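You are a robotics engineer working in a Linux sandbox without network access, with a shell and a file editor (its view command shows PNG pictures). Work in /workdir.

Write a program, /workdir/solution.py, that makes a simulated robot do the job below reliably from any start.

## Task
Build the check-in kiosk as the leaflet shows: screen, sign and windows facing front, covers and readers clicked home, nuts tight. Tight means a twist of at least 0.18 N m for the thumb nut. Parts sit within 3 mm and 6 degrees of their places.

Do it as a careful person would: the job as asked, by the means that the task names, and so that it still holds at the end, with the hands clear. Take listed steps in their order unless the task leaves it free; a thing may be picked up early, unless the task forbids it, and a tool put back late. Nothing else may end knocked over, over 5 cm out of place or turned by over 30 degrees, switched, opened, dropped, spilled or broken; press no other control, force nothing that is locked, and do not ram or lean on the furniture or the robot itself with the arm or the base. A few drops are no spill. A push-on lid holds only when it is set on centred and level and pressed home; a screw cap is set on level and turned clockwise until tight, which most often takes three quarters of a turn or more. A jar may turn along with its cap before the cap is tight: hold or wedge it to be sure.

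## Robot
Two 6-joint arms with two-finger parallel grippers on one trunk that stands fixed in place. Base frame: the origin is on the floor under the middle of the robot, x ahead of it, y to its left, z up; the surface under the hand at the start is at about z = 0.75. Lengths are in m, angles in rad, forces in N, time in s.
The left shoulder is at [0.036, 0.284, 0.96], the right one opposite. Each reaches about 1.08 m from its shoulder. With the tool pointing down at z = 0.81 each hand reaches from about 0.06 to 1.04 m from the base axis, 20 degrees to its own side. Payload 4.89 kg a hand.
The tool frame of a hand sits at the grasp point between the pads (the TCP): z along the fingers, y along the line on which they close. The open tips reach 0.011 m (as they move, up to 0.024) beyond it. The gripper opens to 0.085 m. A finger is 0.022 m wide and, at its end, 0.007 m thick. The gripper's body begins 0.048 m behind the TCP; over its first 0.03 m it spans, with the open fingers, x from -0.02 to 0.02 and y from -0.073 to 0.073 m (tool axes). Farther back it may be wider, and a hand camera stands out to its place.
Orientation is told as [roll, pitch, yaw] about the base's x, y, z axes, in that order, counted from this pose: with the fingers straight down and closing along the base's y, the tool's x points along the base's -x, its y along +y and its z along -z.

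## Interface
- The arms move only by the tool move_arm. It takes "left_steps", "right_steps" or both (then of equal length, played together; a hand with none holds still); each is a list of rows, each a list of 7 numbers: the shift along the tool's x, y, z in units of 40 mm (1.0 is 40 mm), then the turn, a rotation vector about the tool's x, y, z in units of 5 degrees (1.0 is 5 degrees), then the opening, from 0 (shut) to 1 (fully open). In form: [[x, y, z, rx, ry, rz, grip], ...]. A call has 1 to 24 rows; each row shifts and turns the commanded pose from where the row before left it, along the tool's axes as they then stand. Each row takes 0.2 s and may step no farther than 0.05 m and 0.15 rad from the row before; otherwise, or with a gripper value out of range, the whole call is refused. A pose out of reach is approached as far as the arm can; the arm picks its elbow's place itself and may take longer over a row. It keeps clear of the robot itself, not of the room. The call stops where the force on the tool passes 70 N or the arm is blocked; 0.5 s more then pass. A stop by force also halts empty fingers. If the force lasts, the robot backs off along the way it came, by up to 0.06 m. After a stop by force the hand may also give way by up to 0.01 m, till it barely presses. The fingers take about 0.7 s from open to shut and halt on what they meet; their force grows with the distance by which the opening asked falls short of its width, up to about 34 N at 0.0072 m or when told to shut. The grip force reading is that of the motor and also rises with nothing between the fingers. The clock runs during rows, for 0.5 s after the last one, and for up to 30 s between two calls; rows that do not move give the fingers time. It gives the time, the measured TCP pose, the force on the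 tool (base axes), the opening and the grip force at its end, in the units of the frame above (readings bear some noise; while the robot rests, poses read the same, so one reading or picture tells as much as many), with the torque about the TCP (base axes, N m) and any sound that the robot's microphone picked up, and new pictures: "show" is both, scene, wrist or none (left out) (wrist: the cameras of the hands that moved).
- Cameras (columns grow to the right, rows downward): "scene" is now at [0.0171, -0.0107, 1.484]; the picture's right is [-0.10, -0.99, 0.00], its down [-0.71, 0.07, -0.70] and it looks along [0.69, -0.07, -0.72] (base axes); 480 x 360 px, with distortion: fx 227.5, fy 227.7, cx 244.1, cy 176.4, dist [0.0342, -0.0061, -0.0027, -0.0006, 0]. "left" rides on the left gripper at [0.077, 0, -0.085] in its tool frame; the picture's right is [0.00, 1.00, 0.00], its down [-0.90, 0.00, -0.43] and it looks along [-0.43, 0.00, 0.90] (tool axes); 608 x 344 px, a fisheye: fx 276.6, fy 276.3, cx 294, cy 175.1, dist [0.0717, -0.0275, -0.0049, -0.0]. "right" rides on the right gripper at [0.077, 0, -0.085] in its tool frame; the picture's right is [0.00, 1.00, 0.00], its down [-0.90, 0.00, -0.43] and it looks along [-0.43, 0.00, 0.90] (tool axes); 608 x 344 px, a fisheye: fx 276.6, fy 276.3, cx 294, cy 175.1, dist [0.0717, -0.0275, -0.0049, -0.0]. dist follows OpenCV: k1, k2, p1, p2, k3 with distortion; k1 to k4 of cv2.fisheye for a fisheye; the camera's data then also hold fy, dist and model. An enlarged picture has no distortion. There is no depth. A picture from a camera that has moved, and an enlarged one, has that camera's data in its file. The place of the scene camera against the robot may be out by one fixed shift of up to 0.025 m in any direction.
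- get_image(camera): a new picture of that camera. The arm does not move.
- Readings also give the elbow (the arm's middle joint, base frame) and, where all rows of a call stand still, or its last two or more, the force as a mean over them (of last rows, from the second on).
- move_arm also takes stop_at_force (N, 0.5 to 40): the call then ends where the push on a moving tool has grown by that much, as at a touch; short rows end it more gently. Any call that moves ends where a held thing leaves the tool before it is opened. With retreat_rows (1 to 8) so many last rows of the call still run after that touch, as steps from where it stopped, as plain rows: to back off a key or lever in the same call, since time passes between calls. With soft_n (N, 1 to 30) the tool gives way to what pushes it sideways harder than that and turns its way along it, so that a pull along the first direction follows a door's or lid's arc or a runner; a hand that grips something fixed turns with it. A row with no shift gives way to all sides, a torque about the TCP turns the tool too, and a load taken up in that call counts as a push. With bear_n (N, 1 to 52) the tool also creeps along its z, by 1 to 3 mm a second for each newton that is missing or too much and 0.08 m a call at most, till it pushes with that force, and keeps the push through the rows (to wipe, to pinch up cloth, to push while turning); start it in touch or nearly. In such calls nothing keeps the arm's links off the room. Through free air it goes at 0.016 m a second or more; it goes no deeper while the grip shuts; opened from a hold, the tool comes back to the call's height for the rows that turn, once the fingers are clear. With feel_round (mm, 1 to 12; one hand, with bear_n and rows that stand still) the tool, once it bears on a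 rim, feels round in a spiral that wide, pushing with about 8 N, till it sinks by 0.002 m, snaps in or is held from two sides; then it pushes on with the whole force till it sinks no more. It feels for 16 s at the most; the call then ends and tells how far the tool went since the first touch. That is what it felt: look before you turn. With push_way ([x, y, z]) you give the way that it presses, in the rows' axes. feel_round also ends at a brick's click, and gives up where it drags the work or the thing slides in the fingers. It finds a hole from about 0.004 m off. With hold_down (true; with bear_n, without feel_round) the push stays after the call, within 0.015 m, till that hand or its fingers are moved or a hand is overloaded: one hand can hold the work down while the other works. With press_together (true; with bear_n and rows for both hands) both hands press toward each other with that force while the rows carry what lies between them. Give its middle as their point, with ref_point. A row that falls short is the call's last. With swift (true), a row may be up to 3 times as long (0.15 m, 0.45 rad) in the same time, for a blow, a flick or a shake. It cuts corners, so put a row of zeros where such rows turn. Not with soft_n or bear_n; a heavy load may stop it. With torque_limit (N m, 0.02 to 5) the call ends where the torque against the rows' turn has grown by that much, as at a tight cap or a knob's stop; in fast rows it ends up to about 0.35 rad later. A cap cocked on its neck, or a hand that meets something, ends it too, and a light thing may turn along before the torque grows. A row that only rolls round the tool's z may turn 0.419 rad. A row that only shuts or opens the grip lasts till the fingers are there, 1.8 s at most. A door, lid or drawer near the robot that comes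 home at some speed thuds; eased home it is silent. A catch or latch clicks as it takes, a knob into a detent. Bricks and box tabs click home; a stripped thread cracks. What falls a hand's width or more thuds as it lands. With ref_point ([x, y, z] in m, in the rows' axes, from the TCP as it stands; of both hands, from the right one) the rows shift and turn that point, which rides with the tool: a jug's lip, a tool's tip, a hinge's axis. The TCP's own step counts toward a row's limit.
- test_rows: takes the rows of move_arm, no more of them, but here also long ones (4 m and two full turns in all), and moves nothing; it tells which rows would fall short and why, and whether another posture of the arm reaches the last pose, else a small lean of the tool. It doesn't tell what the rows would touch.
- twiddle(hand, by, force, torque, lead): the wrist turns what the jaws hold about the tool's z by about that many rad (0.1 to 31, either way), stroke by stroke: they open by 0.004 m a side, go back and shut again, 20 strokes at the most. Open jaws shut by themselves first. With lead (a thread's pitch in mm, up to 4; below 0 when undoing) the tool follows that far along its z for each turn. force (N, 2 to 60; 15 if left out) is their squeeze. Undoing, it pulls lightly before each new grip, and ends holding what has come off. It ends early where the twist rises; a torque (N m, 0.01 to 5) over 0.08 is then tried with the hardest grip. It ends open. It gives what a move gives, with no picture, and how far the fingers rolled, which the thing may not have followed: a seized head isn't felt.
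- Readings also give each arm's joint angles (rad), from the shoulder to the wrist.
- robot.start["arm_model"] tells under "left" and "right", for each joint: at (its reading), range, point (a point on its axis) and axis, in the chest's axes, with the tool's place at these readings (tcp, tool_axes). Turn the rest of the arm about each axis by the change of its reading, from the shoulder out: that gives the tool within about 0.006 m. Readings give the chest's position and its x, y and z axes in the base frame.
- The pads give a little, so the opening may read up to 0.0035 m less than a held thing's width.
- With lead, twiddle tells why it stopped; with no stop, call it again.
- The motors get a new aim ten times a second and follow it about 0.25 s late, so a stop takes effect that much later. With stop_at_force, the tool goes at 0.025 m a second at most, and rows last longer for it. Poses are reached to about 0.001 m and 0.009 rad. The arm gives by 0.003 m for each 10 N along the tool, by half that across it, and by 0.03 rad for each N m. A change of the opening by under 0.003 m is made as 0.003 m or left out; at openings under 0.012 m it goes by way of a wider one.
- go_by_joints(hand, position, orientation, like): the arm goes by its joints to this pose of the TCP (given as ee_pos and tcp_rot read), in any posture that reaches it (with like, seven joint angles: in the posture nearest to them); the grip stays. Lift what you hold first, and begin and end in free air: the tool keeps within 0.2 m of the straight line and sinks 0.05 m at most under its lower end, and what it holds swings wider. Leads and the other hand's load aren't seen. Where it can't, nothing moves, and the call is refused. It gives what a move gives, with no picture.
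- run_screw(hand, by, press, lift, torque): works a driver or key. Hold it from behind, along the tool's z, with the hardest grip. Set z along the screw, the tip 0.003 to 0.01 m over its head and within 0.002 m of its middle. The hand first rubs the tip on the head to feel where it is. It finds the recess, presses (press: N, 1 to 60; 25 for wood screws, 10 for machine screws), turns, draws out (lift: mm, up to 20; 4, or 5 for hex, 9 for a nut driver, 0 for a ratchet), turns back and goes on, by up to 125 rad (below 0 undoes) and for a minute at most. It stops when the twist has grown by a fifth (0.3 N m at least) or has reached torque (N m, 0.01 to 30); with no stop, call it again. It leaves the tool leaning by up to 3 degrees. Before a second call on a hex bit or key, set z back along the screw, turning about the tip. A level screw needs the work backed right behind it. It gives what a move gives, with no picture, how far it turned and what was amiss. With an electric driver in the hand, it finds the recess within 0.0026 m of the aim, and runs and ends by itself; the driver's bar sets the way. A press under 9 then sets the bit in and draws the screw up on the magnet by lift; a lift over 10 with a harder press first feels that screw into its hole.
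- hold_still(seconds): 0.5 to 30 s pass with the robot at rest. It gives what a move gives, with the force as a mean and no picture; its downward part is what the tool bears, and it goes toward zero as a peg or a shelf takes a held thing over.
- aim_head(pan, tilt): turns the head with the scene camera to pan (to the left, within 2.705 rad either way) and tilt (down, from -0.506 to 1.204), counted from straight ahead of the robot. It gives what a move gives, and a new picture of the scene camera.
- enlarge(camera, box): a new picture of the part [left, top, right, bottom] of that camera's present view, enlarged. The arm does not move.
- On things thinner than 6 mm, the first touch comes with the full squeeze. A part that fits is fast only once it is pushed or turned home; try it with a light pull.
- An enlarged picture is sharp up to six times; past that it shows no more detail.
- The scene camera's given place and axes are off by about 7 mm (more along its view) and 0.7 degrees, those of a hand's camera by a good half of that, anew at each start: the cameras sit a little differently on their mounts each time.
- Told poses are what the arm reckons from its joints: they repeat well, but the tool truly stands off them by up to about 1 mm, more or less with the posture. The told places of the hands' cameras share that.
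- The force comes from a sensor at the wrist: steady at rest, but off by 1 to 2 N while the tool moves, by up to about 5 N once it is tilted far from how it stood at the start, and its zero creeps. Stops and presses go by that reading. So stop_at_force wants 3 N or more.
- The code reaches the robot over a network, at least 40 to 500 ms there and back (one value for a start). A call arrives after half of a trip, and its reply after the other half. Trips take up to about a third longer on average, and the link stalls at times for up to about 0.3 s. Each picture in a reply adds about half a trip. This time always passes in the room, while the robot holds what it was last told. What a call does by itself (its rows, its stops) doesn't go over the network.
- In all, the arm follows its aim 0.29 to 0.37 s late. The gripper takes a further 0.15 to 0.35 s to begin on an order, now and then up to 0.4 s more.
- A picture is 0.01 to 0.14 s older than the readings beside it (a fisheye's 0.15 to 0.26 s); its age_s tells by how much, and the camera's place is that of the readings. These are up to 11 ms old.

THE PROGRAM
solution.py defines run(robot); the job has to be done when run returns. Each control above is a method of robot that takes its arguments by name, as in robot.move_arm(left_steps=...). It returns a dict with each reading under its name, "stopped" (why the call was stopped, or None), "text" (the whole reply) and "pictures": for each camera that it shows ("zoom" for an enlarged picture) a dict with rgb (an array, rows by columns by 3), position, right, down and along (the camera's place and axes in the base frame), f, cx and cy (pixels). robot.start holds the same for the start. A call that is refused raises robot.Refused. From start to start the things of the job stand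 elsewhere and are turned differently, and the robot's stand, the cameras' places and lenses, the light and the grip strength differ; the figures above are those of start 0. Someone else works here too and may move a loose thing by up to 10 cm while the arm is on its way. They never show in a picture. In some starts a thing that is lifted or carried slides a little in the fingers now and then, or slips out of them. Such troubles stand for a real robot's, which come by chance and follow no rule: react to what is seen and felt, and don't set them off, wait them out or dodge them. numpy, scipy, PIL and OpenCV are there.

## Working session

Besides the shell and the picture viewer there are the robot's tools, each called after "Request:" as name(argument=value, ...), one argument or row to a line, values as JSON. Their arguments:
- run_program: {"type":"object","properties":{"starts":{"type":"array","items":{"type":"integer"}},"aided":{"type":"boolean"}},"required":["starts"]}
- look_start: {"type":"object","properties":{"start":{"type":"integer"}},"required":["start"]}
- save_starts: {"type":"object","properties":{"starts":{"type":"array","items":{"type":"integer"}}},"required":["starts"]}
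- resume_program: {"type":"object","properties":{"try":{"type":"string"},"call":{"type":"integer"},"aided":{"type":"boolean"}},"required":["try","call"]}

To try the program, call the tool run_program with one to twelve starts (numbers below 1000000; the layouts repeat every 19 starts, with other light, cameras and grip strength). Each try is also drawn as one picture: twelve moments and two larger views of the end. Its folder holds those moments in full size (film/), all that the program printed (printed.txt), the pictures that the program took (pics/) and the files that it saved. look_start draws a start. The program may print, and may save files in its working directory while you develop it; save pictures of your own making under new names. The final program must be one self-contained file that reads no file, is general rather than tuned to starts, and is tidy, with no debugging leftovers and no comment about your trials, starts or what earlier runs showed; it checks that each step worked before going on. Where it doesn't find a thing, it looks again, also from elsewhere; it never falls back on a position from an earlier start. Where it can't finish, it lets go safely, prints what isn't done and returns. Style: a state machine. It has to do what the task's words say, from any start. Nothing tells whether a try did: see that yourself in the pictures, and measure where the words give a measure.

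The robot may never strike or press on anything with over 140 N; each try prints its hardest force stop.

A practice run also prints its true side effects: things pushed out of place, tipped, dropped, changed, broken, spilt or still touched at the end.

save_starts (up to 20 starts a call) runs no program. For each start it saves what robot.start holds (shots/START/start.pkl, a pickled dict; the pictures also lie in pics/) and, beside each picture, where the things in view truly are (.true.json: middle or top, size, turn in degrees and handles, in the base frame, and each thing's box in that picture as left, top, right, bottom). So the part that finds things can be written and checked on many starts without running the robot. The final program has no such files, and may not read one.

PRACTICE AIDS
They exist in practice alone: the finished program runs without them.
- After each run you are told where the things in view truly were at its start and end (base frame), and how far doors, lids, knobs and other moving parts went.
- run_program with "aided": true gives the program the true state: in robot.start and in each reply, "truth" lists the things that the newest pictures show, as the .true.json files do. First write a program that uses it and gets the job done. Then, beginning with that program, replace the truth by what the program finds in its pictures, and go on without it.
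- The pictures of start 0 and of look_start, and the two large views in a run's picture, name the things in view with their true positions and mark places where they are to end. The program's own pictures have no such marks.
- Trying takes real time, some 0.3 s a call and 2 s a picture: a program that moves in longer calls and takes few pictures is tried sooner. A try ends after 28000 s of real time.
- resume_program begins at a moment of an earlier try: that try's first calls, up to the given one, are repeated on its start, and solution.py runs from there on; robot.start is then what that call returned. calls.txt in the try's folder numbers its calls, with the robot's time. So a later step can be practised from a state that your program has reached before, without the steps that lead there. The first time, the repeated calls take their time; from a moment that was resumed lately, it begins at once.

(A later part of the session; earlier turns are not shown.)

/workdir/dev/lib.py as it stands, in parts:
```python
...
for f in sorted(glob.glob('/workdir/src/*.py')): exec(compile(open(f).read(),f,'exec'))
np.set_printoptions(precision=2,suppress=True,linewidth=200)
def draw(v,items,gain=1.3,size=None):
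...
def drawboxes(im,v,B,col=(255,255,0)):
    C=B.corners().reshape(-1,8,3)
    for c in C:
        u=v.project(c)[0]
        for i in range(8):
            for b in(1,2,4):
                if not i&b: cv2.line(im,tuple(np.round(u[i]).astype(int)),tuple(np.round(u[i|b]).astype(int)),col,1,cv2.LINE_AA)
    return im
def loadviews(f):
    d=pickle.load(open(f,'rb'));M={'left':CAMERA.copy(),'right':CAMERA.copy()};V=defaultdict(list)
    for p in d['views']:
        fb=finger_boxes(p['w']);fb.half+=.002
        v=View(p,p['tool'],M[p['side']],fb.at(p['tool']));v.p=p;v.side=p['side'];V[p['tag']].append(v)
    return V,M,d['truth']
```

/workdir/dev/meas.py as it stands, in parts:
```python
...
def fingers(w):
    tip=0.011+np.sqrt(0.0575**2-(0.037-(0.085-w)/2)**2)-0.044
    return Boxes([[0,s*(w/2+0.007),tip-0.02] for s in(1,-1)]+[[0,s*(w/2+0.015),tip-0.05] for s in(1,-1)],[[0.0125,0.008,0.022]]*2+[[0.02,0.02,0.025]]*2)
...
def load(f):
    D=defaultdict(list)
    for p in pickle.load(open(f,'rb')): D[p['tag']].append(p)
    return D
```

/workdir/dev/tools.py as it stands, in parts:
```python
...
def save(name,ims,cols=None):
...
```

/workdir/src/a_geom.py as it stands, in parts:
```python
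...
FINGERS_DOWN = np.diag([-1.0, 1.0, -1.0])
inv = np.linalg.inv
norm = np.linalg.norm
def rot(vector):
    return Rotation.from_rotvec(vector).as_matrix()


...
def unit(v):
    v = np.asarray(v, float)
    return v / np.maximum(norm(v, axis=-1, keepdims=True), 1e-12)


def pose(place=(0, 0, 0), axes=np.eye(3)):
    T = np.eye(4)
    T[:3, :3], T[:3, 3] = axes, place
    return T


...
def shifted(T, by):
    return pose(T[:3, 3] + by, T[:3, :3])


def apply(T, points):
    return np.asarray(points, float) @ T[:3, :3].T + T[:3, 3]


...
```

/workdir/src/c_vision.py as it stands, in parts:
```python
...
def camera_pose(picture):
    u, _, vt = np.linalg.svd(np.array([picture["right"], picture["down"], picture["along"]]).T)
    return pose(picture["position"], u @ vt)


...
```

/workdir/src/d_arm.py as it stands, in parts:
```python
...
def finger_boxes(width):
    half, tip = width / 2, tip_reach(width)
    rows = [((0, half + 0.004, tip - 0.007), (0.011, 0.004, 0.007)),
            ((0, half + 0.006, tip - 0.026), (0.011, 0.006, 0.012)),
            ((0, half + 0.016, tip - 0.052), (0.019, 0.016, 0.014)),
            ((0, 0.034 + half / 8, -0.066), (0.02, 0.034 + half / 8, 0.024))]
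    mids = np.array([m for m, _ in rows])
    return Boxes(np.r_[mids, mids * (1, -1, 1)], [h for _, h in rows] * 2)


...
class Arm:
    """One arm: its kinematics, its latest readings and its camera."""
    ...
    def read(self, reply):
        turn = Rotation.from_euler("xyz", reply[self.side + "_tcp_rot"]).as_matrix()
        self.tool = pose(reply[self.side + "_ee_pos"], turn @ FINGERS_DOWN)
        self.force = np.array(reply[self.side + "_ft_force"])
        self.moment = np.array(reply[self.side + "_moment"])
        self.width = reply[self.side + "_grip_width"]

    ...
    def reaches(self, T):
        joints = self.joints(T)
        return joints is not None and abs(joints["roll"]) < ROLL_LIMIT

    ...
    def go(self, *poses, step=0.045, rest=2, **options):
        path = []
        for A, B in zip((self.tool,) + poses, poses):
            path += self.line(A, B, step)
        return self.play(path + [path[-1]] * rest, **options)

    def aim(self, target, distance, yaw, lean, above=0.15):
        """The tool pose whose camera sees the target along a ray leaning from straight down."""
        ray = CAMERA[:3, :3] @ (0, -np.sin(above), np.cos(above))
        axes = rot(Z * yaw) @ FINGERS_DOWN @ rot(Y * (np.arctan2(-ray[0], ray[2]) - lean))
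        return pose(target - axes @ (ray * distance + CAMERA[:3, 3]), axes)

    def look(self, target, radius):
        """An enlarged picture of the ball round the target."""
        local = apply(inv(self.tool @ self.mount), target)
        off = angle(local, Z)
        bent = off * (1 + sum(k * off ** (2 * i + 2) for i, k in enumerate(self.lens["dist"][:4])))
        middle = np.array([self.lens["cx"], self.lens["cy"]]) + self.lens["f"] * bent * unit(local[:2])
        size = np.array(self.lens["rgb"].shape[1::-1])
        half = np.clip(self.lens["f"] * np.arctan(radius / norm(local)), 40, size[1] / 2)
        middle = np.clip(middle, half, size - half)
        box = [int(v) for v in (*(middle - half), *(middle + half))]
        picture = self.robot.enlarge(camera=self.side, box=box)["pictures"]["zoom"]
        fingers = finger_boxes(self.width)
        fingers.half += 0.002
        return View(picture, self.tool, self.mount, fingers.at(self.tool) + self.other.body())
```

```bash
cd /workdir && ls v | head -80; ls runs; ls start0/pics; cat shots/0/pics/*scene*.true.json | head -c 3500
```

```text
a.png
b.png
s0_left.png
s0_right.png
s0_scene.png
scenes0.png
scenes1.png
002_start0
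003_start1
004_start1
005_start1
006_start1
006_start15
000_left.json
000_left.png
000_right.json
000_right.png
000_scene.json
000_scene.png
{"time_s": 0.0, "things": [{"name": "kiosk base", "centre": [0.702, -0.128, 0.772], "size": [0.26, 0.2, 0.045], "yaw": -177.0, "tilt": 0, "foot_top_z": [0.75, 0.795], "box": [225, 153, 282, 203]}, {"name": "ballast block", "centre": [0.645, -0.625, 0.765], "size": [0.05, 0.028, 0.03], "yaw": -55.0, "tilt": 0, "foot_top_z": [0.75, 0.78], "box": [361, 167, 375, 180]}, {"name": "ballast block", "centre": [0.714, -0.477, 0.774], "size": [0.05, 0.028, 0.03], "yaw": 105.0, "tilt": 0, "foot_top_z": [0.759, 0.789], "box": [322, 158, 337, 170]}, {"name": "power pack", "centre": [0.561, -0.276, 0.772], "size": [0.062, 0.028, 0.03], "yaw": 31.0, "tilt": 17, "foot_top_z": [0.75, 0.795], "box": [285, 186, 302, 203]}, {"name": "frame post", "centre": [0.765, 0.308, 0.845], "size": [0.024, 0.022, 0.172], "yaw": -90.0, "tilt": 0, "foot_top_z": [0.759, 0.931], "box": [139, 147, 153, 171]}, {"name": "frame post", "centre": [0.765, 0.116, 0.845], "size": [0.024, 0.022, 0.172], "yaw": -90.0, "tilt": 0, "foot_top_z": [0.759, 0.931], "box": [186, 138, 197, 168]}, {"name": "tablet sill", "centre": [0.612, 0.381, 0.758], "size": [0.172, 0.02, 0.016], "yaw": 163.0, "tilt": 0, "foot_top_z": [0.75, 0.766], "box": [110, 184, 137, 222]}, {"name": "check-in tablet", "centre": [0.83, 0.212, 0.811], "size": [0.172, 0.009, 0.105], "yaw": -90.0, "tilt": 0, "foot_top_z": [0.759, 0.864], "box": [149, 141, 189, 161]}, {"name": "frame rail", "centre": [0.703, 0.212, 0.769], "size": [0.216, 0.024, 0.021], "yaw": -90.0, "tilt": 0, "foot_top_z": [0.759, 0.78], "box": [144, 175, 197, 185]}, {"name": "header sign", "centre": [0.765, 0.212, 0.782], "size": [0.1, 0.006, 0.046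], "yaw": -90.0, "tilt": 0, "foot_top_z": [0.759, 0.805], "box": [159, 162, 184, 171]}, {"name": "label roll", "centre": [0.724, -0.568, 0.764], "size": [0.038, 0.038, 0.028], "yaw": 51.0, "tilt": 0, "foot_top_z": [0.75, 0.778], "box": [342, 157, 353, 167]}, {"name": "stylus holder", "centre": [0.874, -0.294, 0.761], "size": [0.022, 0.022, 0.04], "yaw": -165.0, "tilt": 90, "foot_top_z": [0.75, 0.772], "box": [276, 143, 284, 151]}, {"name": "stylus", "centre": [0.794, -0.323, 0.806], "size": [0.009, 0.009, 0.095], "yaw": -88.0, "tilt": 0, "foot_top_z": [0.759, 0.854], "box": [290, 140, 294, 153]}, {"name": "ballast cover", "centre": [0.598, 0.179, 0.777], "size": [0.207, 0.045, 0.036], "yaw": -107.0, "tilt": 0, "foot_top_z": [0.759, 0.795], "box": [147, 186, 204, 208]}, {"name": "thumb nut", "centre": [0.571, -0.364, 0.766], "size": [0.028, 0.028, 0.015], "yaw": -88.0, "tilt": 0, "foot_top_z": [0.759, 0.774], "box": [310, 188, 318, 195]}, {"name": "thumb nut", "centre": [0.556, -0.424, 0.766], "size": [0.028, 0.028, 0.015], "yaw": -116.0, "tilt": 0, "foot_top_z": [0.759, 0.774], "box": [326, 189, 334, 197]}]}
```

View /workdir/start0/pics/000_scene.png

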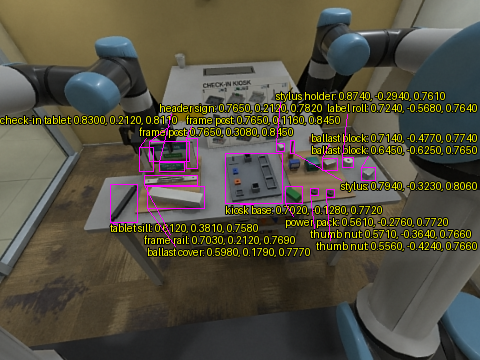

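```bash
cd /workdir && cat > /tmp/t.py <<'E'
exec(open('/workdir/dev/lib.py').read())
V,M,truth=loadviews('runs/006_start15/pics.pkl')
save('a',[cv2.resize(np.clip(v.rgb*1.3,0,255).astype('u1'),(300,300),interpolation=cv2.INTER_AREA) for v in V['survey']],6)
print([ (round(v.f),v.centre.round()) for v in V['survey'][:2]])
for t in truth: print(t)
E
python /tmp/t.py
```

```text
[(376, array([303., 311.])), (376, array([303., 311.]))]
{'name': 'kiosk base', 'centre': [0.811, -0.116, 0.772], 'size': [0.26, 0.2, 0.045], 'yaw': -90.0, 'tilt': 0, 'foot_top_z': [0.75, 0.795]}
{'name': 'ballast block', 'centre': [0.674, -0.236, 0.765], 'size': [0.05, 0.028, 0.03], 'yaw': 83.0, 'tilt': 0, 'foot_top_z': [0.75, 0.78]}
{'name': 'ballast block', 'centre': [0.579, -0.463, 0.77], 'size': [0.05, 0.028, 0.03], 'yaw': -17.0, 'tilt': 12, 'foot_top_z': [0.75, 0.79]}
{'name': 'power pack', 'centre': [0.672, -0.655, 0.765], 'size': [0.062, 0.028, 0.03], 'yaw': -35.0, 'tilt': 0, 'foot_top_z': [0.75, 0.78]}
{'name': 'frame post', 'centre': [0.815, 0.258, 0.845], 'size': [0.024, 0.022, 0.172], 'yaw': -90.0, 'tilt': 0, 'foot_top_z': [0.759, 0.931]}
{'name': 'frame post', 'centre': [0.815, 0.066, 0.845], 'size': [0.024, 0.022, 0.172], 'yaw': -90.0, 'tilt': 0, 'foot_top_z': [0.759, 0.931]}
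{'name': 'tablet sill', 'centre': [0.628, -0.099, 0.758], 'size': [0.172, 0.02, 0.016], 'yaw': 63.0, 'tilt': 0, 'foot_top_z': [0.75, 0.766]}
{'name': 'check-in tablet', 'centre': [0.88, 0.162, 0.811], 'size': [0.172, 0.009, 0.105], 'yaw': -90.0, 'tilt': 0, 'foot_top_z': [0.759, 0.864]}
{'name': 'frame rail', 'centre': [0.753, 0.162, 0.769], 'size': [0.216, 0.024, 0.021], 'yaw': -90.0, 'tilt': 0, 'foot_top_z': [0.759, 0.78]}
{'name': 'header sign', 'centre': [0.815, 0.162, 0.782], 'size': [0.1, 0.006, 0.046], 'yaw': -90.0, 'tilt': 0, 'foot_top_z': [0.759, 0.805]}
{'name': 'label roll', 'centre': [0.751, -0.612, 0.764], 'size': [0.038, 0.038, 0.028], 'yaw': 17.0, 'tilt': 0, 'foot_top_z': [0.75, 0.778]}
{'name': 'stylus holder', 'centre': [0.896, -0.324, 0.779], 'size': [0.022, 0.022, 0.04], 'yaw': 171.0, 'tilt': 0, 'foot_top_z': [0.759, 0.799]}
{'name': 'stylus', 'centre': [0.861, -0.341, 0.806], 'size': [0.009, 0.009, 0.095], 'yaw': -88.0, 'tilt': 0, 'foot_top_z': [0.759, 0.854]}
{'name': 'ballast cover', 'centre': [0.635, 0.162, 0.777], 'size': [0.207, 0.045, 0.036], 'yaw': -90.0, 'tilt': 0, 'foot_top_z': [0.759, 0.795]}
{'name': 'thumb nut', 'centre': [0.639, -0.383, 0.766], 'size': [0.028, 0.028, 0.015], 'yaw': -88.0, 'tilt': 0, 'foot_top_z': [0.759, 0.774]}
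{'name': 'thumb nut', 'centre': [0.641, -0.463, 0.766], 'size': [0.028, 0.028, 0.015], 'yaw': -88.0, 'tilt': 0, 'foot_top_z': [0.759, 0.774]}
```

View /workdir/v/a.png

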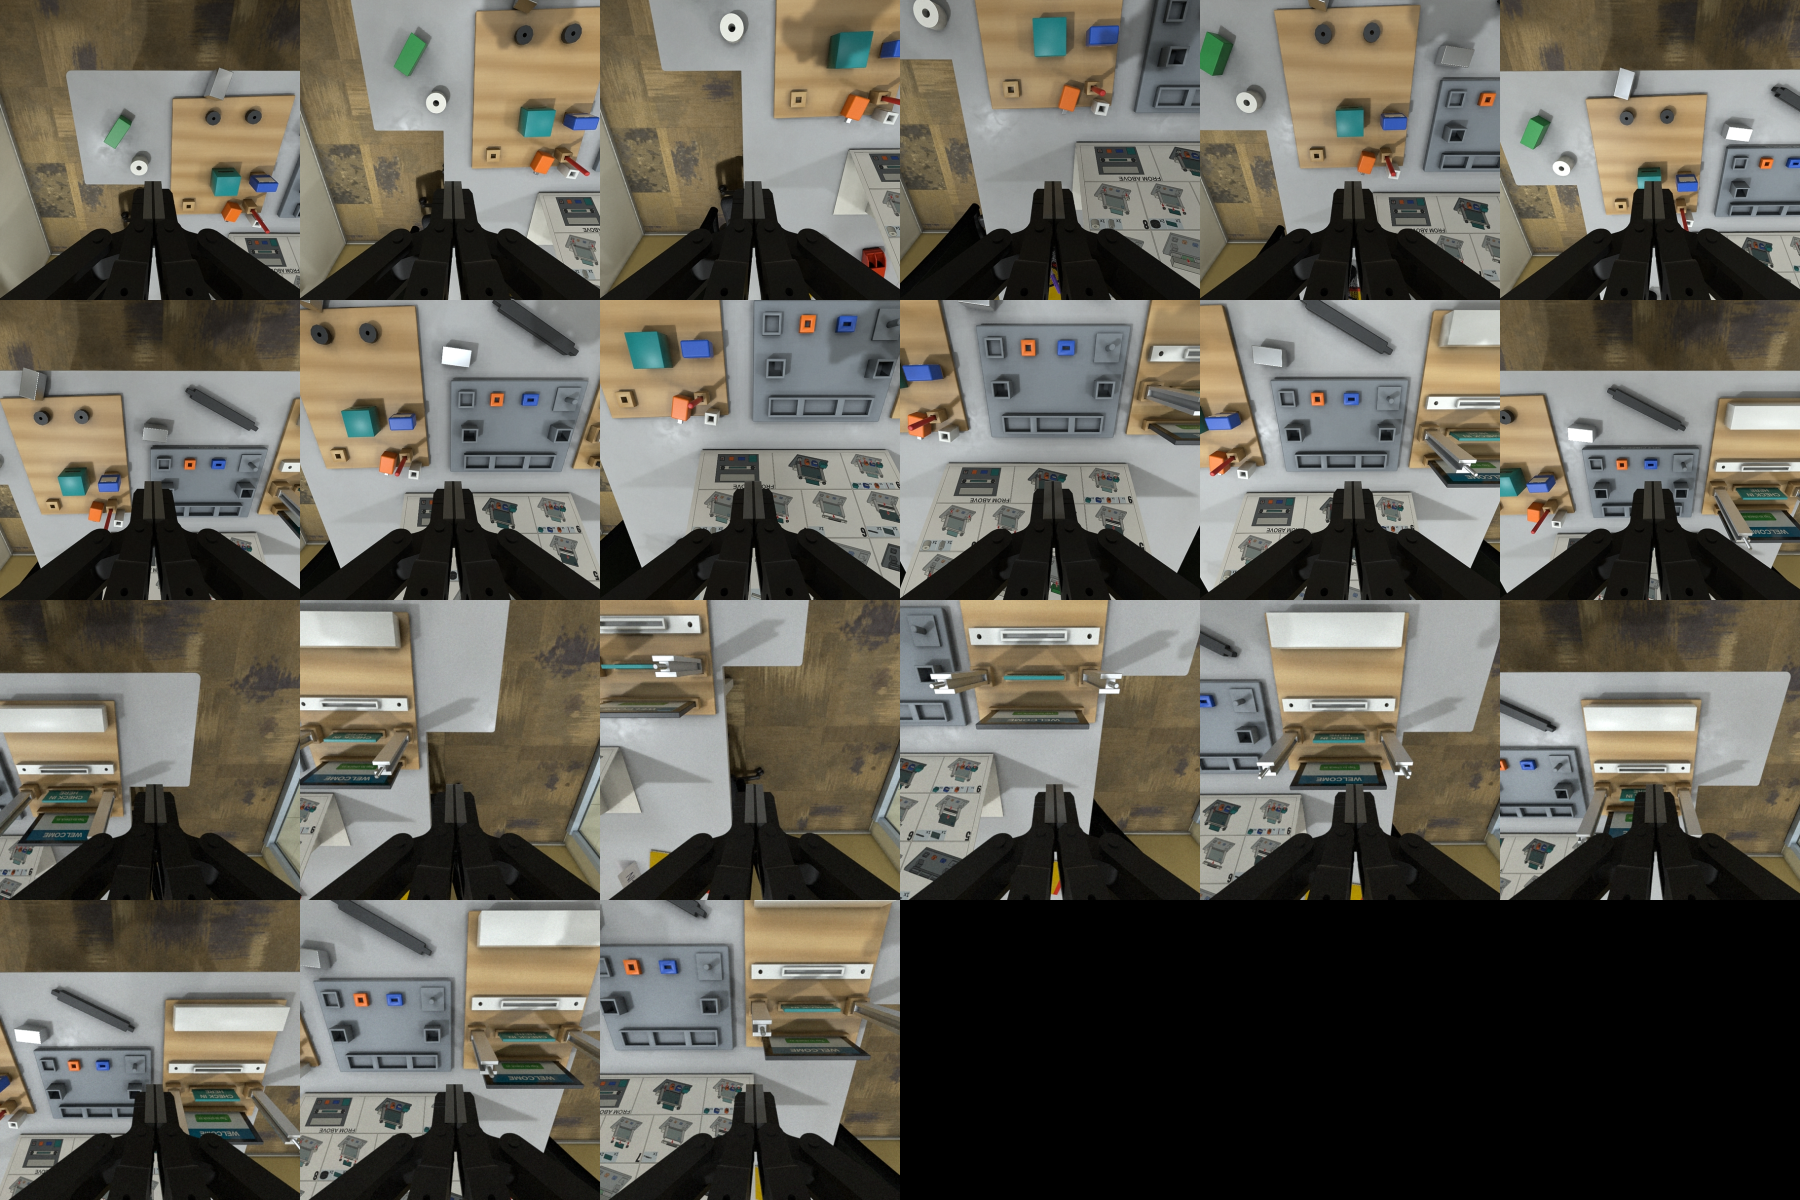

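View /workdir/v/scenes0.png

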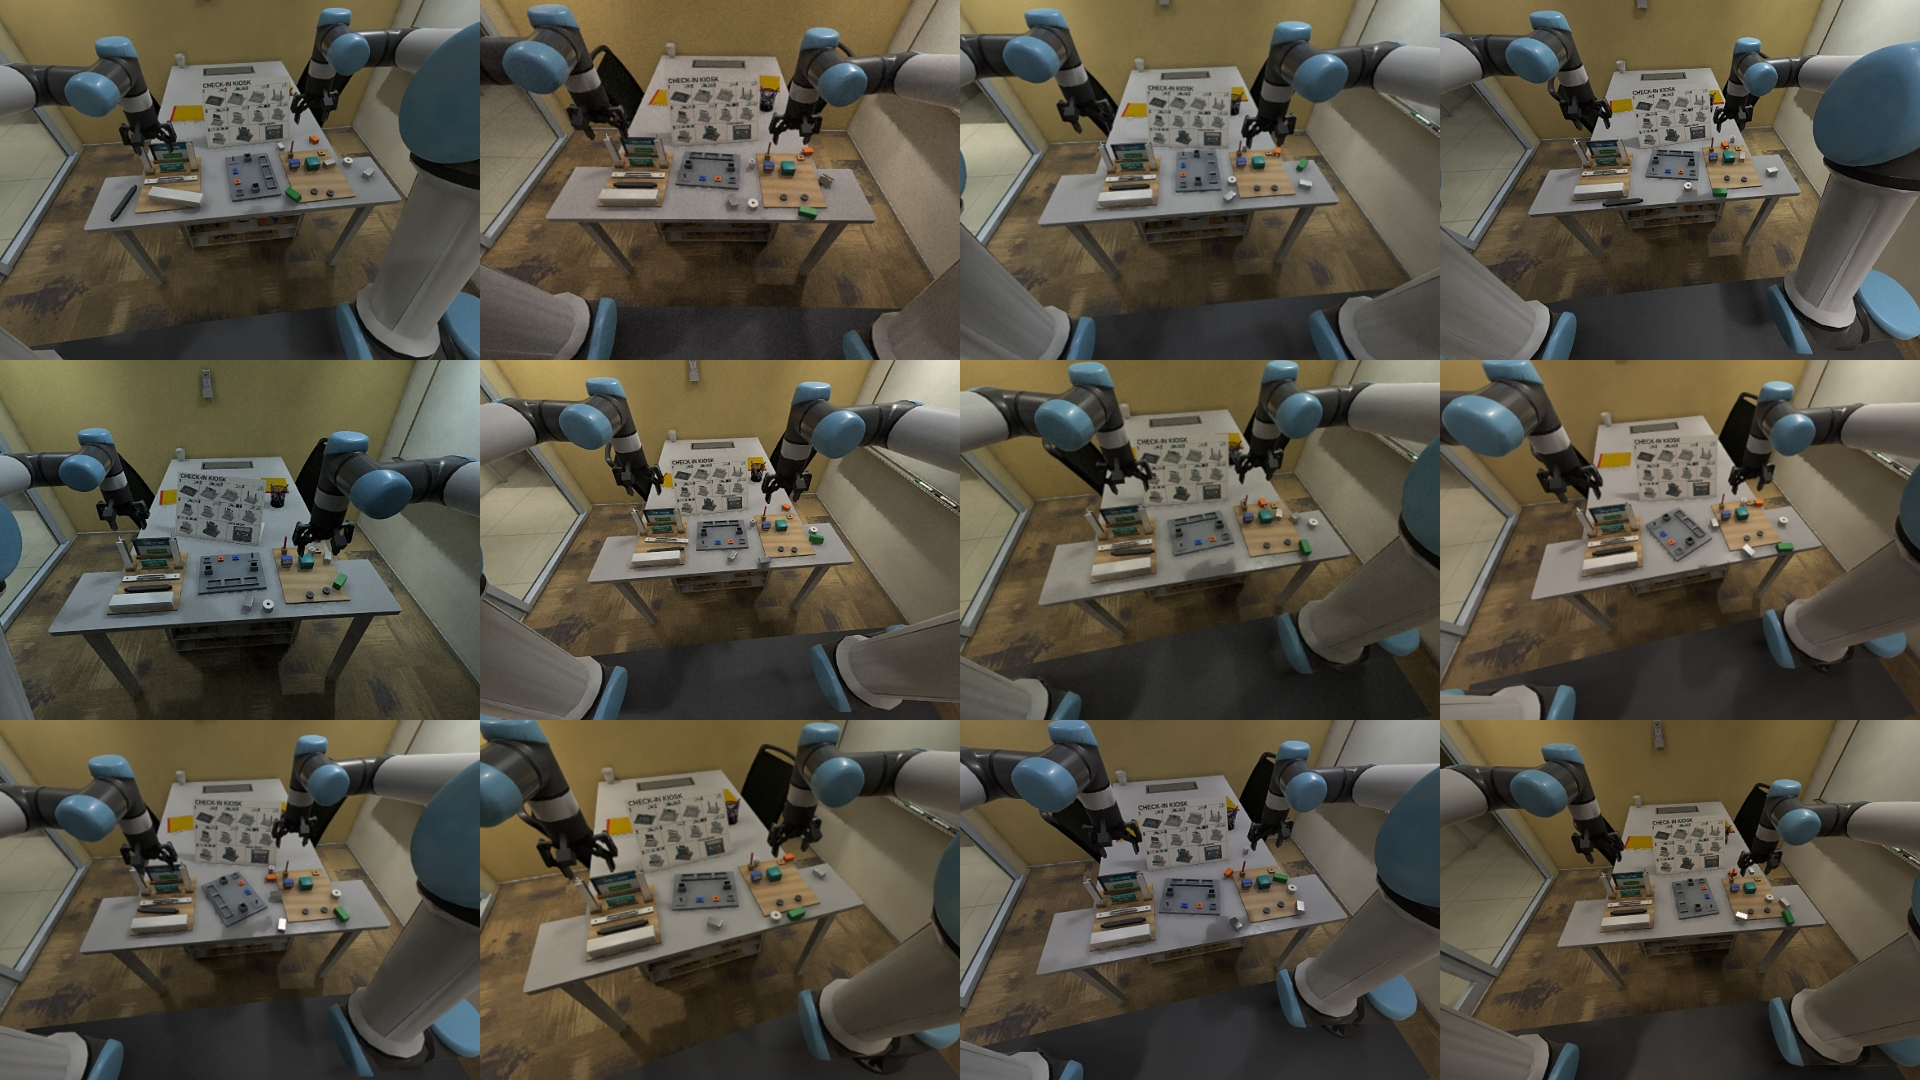

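```bash
cd /workdir
cat > /tmp/t.py <<'E'
import json,glob,numpy as np,pickle
from collections import defaultdict
D=defaultdict(list)
for s in range(19):
    t=json.load(open(glob.glob(f'shots/{s}/pics/*scene*.true.json')[0]))['things']
    for o in t: D[o['name']].append(o['centre']+[o['yaw']])
for k,v in D.items():
    v=np.array(v);print(k,len(v),v.min(0),v.max(0))
for s in range(19):
    d=pickle.load(open(f'shots/{s}/start.pkl','rb'));print(s,d['left_ee_pos'],d['right_ee_pos'],d['left_tcp_rot'],d['chest position'],d['head pan, tilt'])
E
python /tmp/t.py
```

```text
kiosk base 19 [ 5.80e-01 -1.61e-01  7.72e-01 -1.77e+02] [8.11e-01 6.90e-02 7.72e-01 1.78e+02]
ballast block 38 [   0.405   -0.665    0.764 -173.   ] [ 7.62e-01 -4.00e-03  7.74e-01  1.80e+02]
power pack 19 [   0.406   -0.655    0.764 -165.   ] [  0.715  -0.155   0.774 135.   ]
frame post 38 [ 6.15e-01  6.60e-02  8.45e-01 -9.10e+01] [  0.815   0.458   0.845 -89.   ]
tablet sill 19 [  0.425  -0.099   0.758 -97.   ] [  0.654   0.54    0.767 163.   ]
check-in tablet 19 [  0.68    0.162   0.811 -91.   ] [  0.88    0.362   0.811 -89.   ]
frame rail 19 [  0.553   0.162   0.769 -91.   ] [ 0.753  0.362  0.769 82.   ]
header sign 19 [  0.615   0.162   0.782 -91.   ] [  0.815   0.362   0.782 -89.   ]
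label roll 19 [   0.485   -0.612    0.764 -173.   ] [ 7.51e-01 -8.40e-02  7.73e-01  1.68e+02]
stylus holder 19 [   0.706   -0.479    0.761 -165.   ] [ 9.97e-01 -1.13e-01  7.79e-01  1.73e+02]
stylus 19 [  0.657  -0.387   0.806 -91.   ] [  0.861  -0.187   0.806 -88.   ]
ballast cover 19 [   0.435    0.162    0.777 -107.   ] [ 0.635  0.362  0.777 99.   ]
thumb nut 38 [   0.417   -0.502    0.766 -178.   ] [  0.641  -0.222   0.766 173.   ]
0 [0.5902, 0.1902, 1.0178] [0.6667, -0.3232, 1.0408] [0.0, -0.002, 0.0] [0.0001, 0.0, 0.9601] [-0.103, 0.801]
1 [0.546, 0.3449, 1.0547] [0.5814, -0.1999, 1.0142] [0.0, -0.002, 0.0] [0.0001, -0.0, 0.9599] [0.0, 0.85]
2 [0.6243, 0.303, 1.0805] [0.5144, -0.2216, 1.07] [0.0, 0.0, 0.0] [-0.0, 0.0001, 0.96] [-0.086, 0.81]
3 [0.6303, 0.2451, 1.0784] [0.6726, -0.2632, 1.0052] [0.0, 0.0, 0.0] [-0.0002, -0.0001, 0.96] [-0.096, 0.84]
4 [0.7145, 0.3301, 1.0085] [0.5073, -0.2384, 1.0502] [0.002, 0.002, -0.002] [-0.0002, 0.0001, 0.96] [-0.075, 0.651]
5 [0.5875, 0.2269, 1.0956] [0.507, -0.2398, 1.0952] [0.0, 0.0, 0.0] [-0.0001, 0.0001, 0.96] [-0.082, 0.834]
6 [0.5491, 0.1136, 1.0479] [0.5455, -0.2943, 1.0379] [-0.002, 0.0, 0.002] [0.0002, -0.0001, 0.9601] [-0.183, 0.906]
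7 [0.5232, 0.2001, 1.0865] [0.5352, -0.3369, 1.017] [0.0, 0.0, -0.002] [0.0001, 0.0002, 0.9599] [-0.199, 0.894]
8 [0.5219, 0.2054, 1.0212] [0.6106, -0.2473, 1.024] [-0.002, -0.001, 0.002] [-0.0001, 0.0001, 0.96] [-0.096, 0.878]
9 [0.5411, 0.1464, 1.0781] [0.5167, -0.3858, 1.0439] [0.0, 0.0, 0.0] [0.0001, -0.0001, 0.9601] [-0.3, 0.831]
10 [0.5445, 0.1334, 1.0745] [0.5627, -0.3565, 1.0137] [0.0, -0.002, 0.0] [0.0001, 0.0001, 0.9599] [-0.199, 0.888]
11 [0.5793, 0.2148, 1.0903] [0.5494, -0.3275, 1.0075] [0.0, -0.002, 0.002] [-0.0001, -0.0003, 0.9601] [-0.101, 0.82]
12 [0.5618, 0.254, 1.0625] [0.5869, -0.1763, 1.0099] [0.0, 0.0, 0.0] [0.0001, -0.0001, 0.9602] [0.082, 0.812]
13 [0.5352, 0.1665, 1.0921] [0.5304, -0.3005, 1.0866] [0.0, 0.0, 0.0] [0.0001, 0.0, 0.9601] [-0.108, 0.853]
14 [0.6009, 0.0811, 1.0464] [0.4912, -0.3355, 1.0259] [0.0, 0.0, 0.0] [0.0001, 0.0, 0.9601] [-0.255, 0.916]
15 [0.676, 0.1746, 0.9961] [0.597, -0.422, 1.0309] [0.0, 0.0, -0.002] [-0.0, 0.0002, 0.96] [-0.216, 0.761]
16 [0.7164, 0.2891, 1.0021] [0.5266, -0.1922, 1.0848] [0.0, 0.0, 0.0] [-0.0, 0.0001, 0.9598] [-0.077, 0.796]
17 [0.6614, 0.3642, 1.0422] [0.6875, -0.3214, 1.0302] [0.0, 0.0, 0.0] [-0.0001, -0.0, 0.96] [-0.086, 0.815]
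18 [0.6296, 0.2789, 1.0759] [0.5601, -0.2876, 1.1016] [0.0, 0.0, 0.0] [0.0002, -0.0001, 0.9602] [-0.075, 1.011]
```

```bash
cd /workdir && cat > /tmp/t.py <<'E'
exec(open('/workdir/dev/lib.py').read())
V,M,truth=loadviews('runs/006_start1/pics.pkl')
save('a',[cv2.resize(np.clip(v.rgb*1.3,0,255).astype('u1'),(300,300),interpolation=cv2.INTER_AREA) for v in V['calib']],7)
ims=[]
for s in (1,4):
    d=pickle.load(open(f'shots/{s}/start.pkl','rb'))['pictures']
    ims.append(cv2.resize(d['scene']['rgb'][20:220,130:350],None,fx=4,fy=4,interpolation=cv2.INTER_CUBIC))
save('b',ims)
E
python /tmp/t.py
```

```text
(no output)
```

View /workdir/v/a.png

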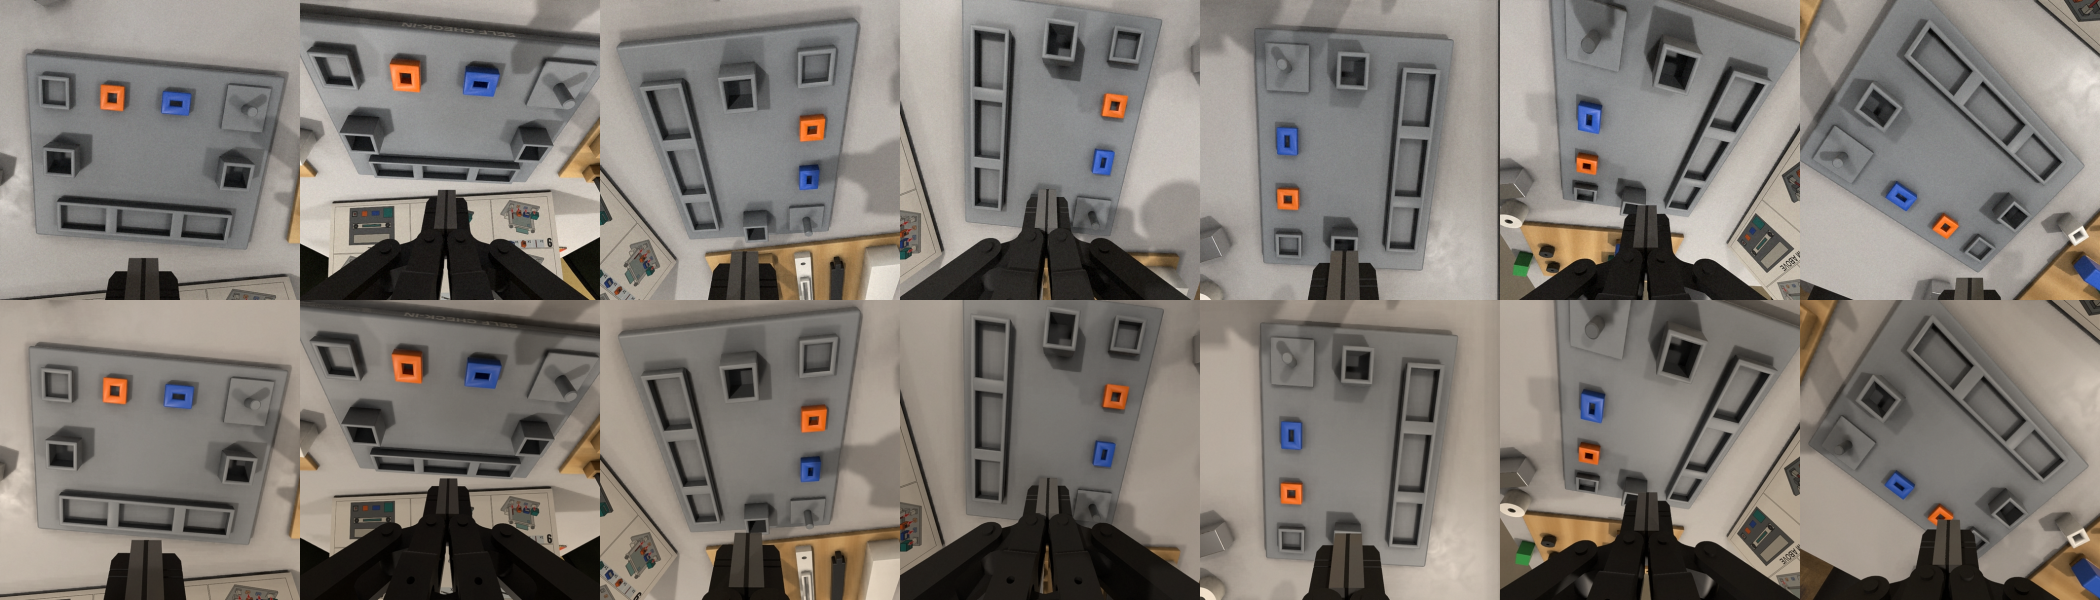

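View /workdir/v/b.png

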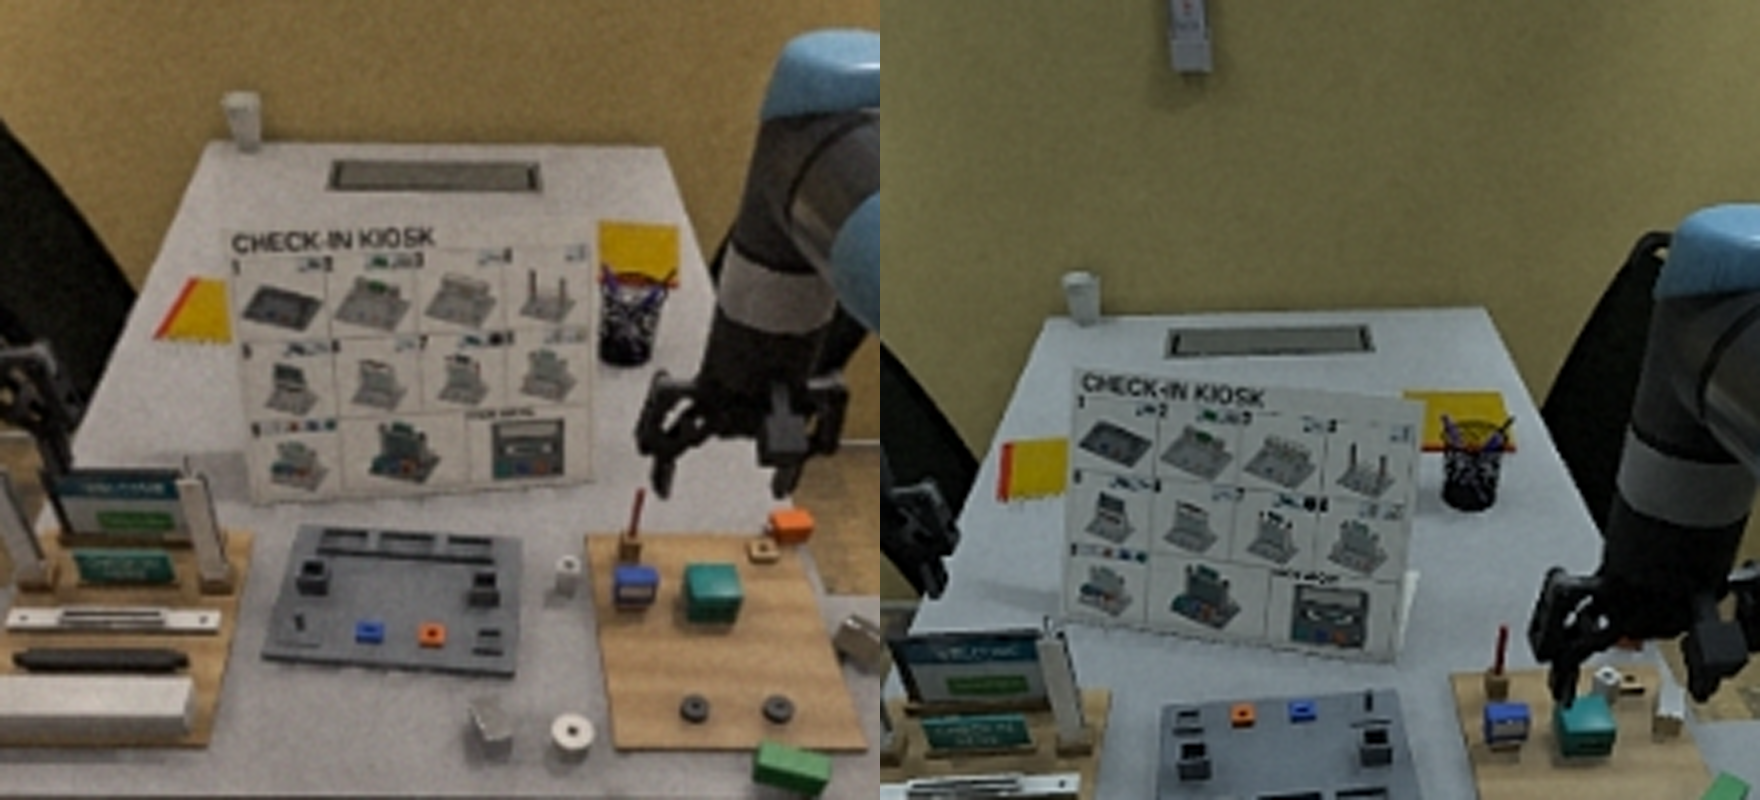

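```bash
cd /workdir && cat > /tmp/t.py <<'E'
exec(open('/workdir/dev/lib.py').read())
from scipy.optimize import least_squares
for s,c in ((1,[(252,507),(593,486),(597,221),(222,230)]),(4,[(1060-880,620),(1396-880,662),(1425-880,405),(1073-880,368)])):
    p=pickle.load(open(f'shots/{s}/start.pkl','rb'))['pictures']['scene'];C=camera_pose(p)
    uv=np.array(c)/4+(130,20)-0.5
    K=np.array([[p['f'],0,p['cx']],[0,p['fy'],p['cy']],[0,0,1]])
    n=cv2.undistortPoints(uv.reshape(-1,1,2),K,np.array(p['dist'])).reshape(-1,2)
    def f(x):
        T=pose([x[0],x[1],.752],rot(Z*x[2]))
        P=apply(inv(C)@T,[(0,x[3]/2,0),(0,-x[3]/2,0),(x[4]*np.cos(x[5]),-x[3]/2,x[4]*np.sin(x[5])),(x[4]*np.cos(x[5]),x[3]/2,x[4]*np.sin(x[5]))])
        return (P[:,:2]/P[:,2:]-n).ravel()*p['f']
    r=least_squares(f,[.9,0,0,.4,.3,.8]);print(r.x.round(3),np.degrees(r.x[[2,5]]),r.fun)
E
sed -i 's/precision=2/precision=3/' dev/lib.py; python /tmp/t.py
```

```text
[0.865 0.04  0.075 0.414 0.299 1.034] [ 4.303 59.22 ] [ 0.155 -0.526  0.175  0.517 -0.152 -0.428 -0.151  0.437]
[ 0.989  0.064 -0.286  0.442  0.313  1.071] [-16.396  61.341] [ 0.057 -0.42  -0.057  0.395  0.054 -0.577 -0.055  0.615]
```

```bash
cd /workdir && python - <<'E'
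s=open('src/d_arm.py').read()
old=s[s.index("        half = np.clip(self.lens[\"f\"] * np.arctan(radius"):s.index("        picture = self.robot.enlarge")]
new='''        middle = np.clip(middle, 30, size - 30)
        half = np.minimum(max(self.lens["f"] * np.arctan(radius / norm(local)), 40),
                          np.minimum(middle, size - middle))
        box = [int(v) for v in (*(middle - half), *(middle + half))]
'''
s=s.replace(old,new)
old=s[s.index("    rows = [((0, half + 0.004"):s.index("    mids = np.array")]
new='''    rows = [((0, half + 0.004, tip - 0.0055), (0.011, 0.004, 0.0055)),
            ((0, half + 0.0075, tip - 0.0245), (0.011, 0.0075, 0.0135)),
            ((0, half + 0.016, tip - 0.052), (0.019, 0.016, 0.014)),
            ((0, 0.033 + half / 8, -0.07), (0.02, 0.033 + half / 8, 0.026))]
'''
s=s.replace(old,new)
open('src/d_arm.py','w').write(s)
E
cat > dev/e4.py <<'E'
import pickle
def run(robot):
    R=Arm(robot,'right');L=Arm(robot,'left');R.other=L;L.other=R
    truth=robot.start['truth'];B=np.array([t for t in truth if t['name']=='kiosk base'][0]['centre'])
    out={'truth':truth,'views':[]}
    def keep(tag,A,v): out['views'].append(dict(tag=tag,side=A.side,rgb=v.rgb,f=v.f,cx=v.centre[0]+.5,cy=v.centre[1]+.5,tool=A.tool,w=A.width,other=A.other.tool))
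    park=lambda A:pose([0.42,-0.52*A.mirror[1],1.1],FINGERS_DOWN)
    L.go(shifted(L.tool,Z*(1.1-L.tool[2,3])),park(L))
    R.go(shifted(R.tool,Z*(1.1-R.tool[2,3])))
    for A,ys in((R,(-0.64,-0.47,-0.3,-0.13)),(L,(0.55,0.38,0.21,0.04))):
        for i,y in enumerate(ys):
            for x in (0.45,0.6,0.75,0.9)[::(-1)**i]:
                T=pose([x,y,1.07],FINGERS_DOWN)
                while not A.reaches(T): T=shifted(T,-0.01*unit((T[:3,3]-A.shoulder)*(1,1,0)))
                r=A.go(T)
                if r['stopped']: print(r['stopped'])
                keep('survey',A,A.look(apply(A.tool,(0.03,0,0.3)),0.23))
        for yaw,lean,d in[(0,.25,.38),(0,.7,.36),(1.4,.65,.38),(1.6,.1,.31),(-1.6,.1,.36),(-1.4,.65,.36),(2.5*A.mirror[1],.3,.32)]:
            for k in range(8):
                T=A.aim(B+unit((A.shoulder-B)*(1,1,0))*0.02*k,d,yaw,lean,.25)
                if A.reaches(T):break
            else: print('skip',A.side,yaw);continue
            r=A.go(T,rest=3)
            if r['stopped']: print(r['stopped'])
            keep('calib',A,A.look(B,0.16))
        A.go(shifted(A.tool,Z*0.03),park(A))
    pickle.dump(out,open('pics.pkl','wb'))
E
cat src/a_geom.py src/c_vision.py src/d_arm.py dev/e4.py > solution.py; df -h /workdir | tail -1
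```

```text
/dev/vda        252G  1.8G   80G   3% /
```

Request:
run_program(
  starts=[0],
  aided=true,
)

```text
start 0: the program ran to its end; ended at 138 s after 99 calls; force stops 0; side effects: none; picture: runs/007_start0/film.png
truly, at the start (base frame, m): kiosk base middle [0.702, -0.128, 0.772], turned -177.0 degrees; ballast block middle [0.645, -0.625, 0.765], turned -55.0 degrees; ballast block middle [0.714, -0.477, 0.774], turned 105.0 degrees; power pack middle [0.561, -0.276, 0.772], turned 31.0 degrees; frame post middle [0.765, 0.308, 0.845], turned -90.0 degrees; frame post middle [0.765, 0.116, 0.845], turned -90.0 degrees; tablet sill middle [0.612, 0.381, 0.758], turned 163.0 degrees; check-in tablet middle [0.83, 0.212, 0.811], turned -90.0 degrees; frame rail middle [0.703, 0.212, 0.769], turned -90.0 degrees; header sign middle [0.765, 0.212, 0.782], turned -90.0 degrees; label roll middle [0.724, -0.568, 0.764], turned 51.0 degrees; stylus holder middle [0.874, -0.294, 0.761], turned -165.0 degrees; stylus middle [0.794, -0.323, 0.806], turned -88.0 degrees; ballast cover middle [0.598, 0.179, 0.777], turned -107.0 degrees; thumb nut middle [0.571, -0.364, 0.766], turned -88.0 degrees; thumb nut middle [0.556, -0.424, 0.766], turned -116.0 degrees
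truly, at the end (base frame, m): kiosk base middle [0.702, -0.128, 0.772], turned -177.0 degrees; ballast block middle [0.645, -0.625, 0.765], turned -55.0 degrees; ballast block middle [0.714, -0.477, 0.774], turned 105.0 degrees; power pack middle [0.561, -0.276, 0.772], turned 31.0 degrees; frame post middle [0.765, 0.308, 0.845], turned -90.0 degrees; frame post middle [0.765, 0.116, 0.845], turned -90.0 degrees; tablet sill middle [0.612, 0.381, 0.758], turned 163.0 degrees; check-in tablet middle [0.83, 0.212, 0.811], turned -90.0 degrees; frame rail middle [0.703, 0.212, 0.769], turned -90.0 degrees; header sign middle [0.765, 0.212, 0.782], turned -90.0 degrees; label roll middle [0.724, -0.568, 0.764], turned 51.0 degrees; stylus holder middle [0.874, -0.294, 0.761], turned -165.0 degrees; stylus middle [0.794, -0.323, 0.806], turned -88.0 degrees; ballast cover middle [0.598, 0.179, 0.777], turned -107.0 degrees; thumb nut middle [0.571, -0.364, 0.766], turned -88.0 degrees; thumb nut middle [0.556, -0.424, 0.766], turned -116.0 degrees
```

```bash
cd /workdir && cat > /tmp/t.py <<'E'
exec(open('/workdir/dev/lib.py').read())
V,M,truth=loadviews('runs/007_start0/pics.pkl')
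print([(v.rgb.shape,round(v.f),v.centre.round()) for v in V['survey'][:1]+V['calib'][:3]], [round(v.p['tool'][2,3],3) for v in V['calib']])
save('a',[cv2.resize(drawboxes(np.clip(v.rgb*1.3,0,255).astype('u1'),v,v.fingers[[0,1,4,5]]),(250,250),interpolation=cv2.INTER_AREA) for v in V['survey'][4:12]+V['survey'][20:28]+V['calib'][:8]],8)
E
python /tmp/t.py; du -sh runs/007*
```

```text
[((608, 608, 3), 453, array([304., 489.])), ((608, 608, 3), 640, array([305., 500.])), ((608, 608, 3), 609, array([305., 492.])), ((608, 608, 3), 643, array([303., 503.]))] [np.float64(1.058), np.float64(1.01), np.float64(1.032), np.float64(0.988), np.float64(1.039), np.float64(1.016), np.float64(1.0), np.float64(1.059), np.float64(1.01), np.float64(1.032), np.float64(0.988), np.float64(1.038), np.float64(1.015), np.float64(1.001)]
75M	runs/007_start0
```

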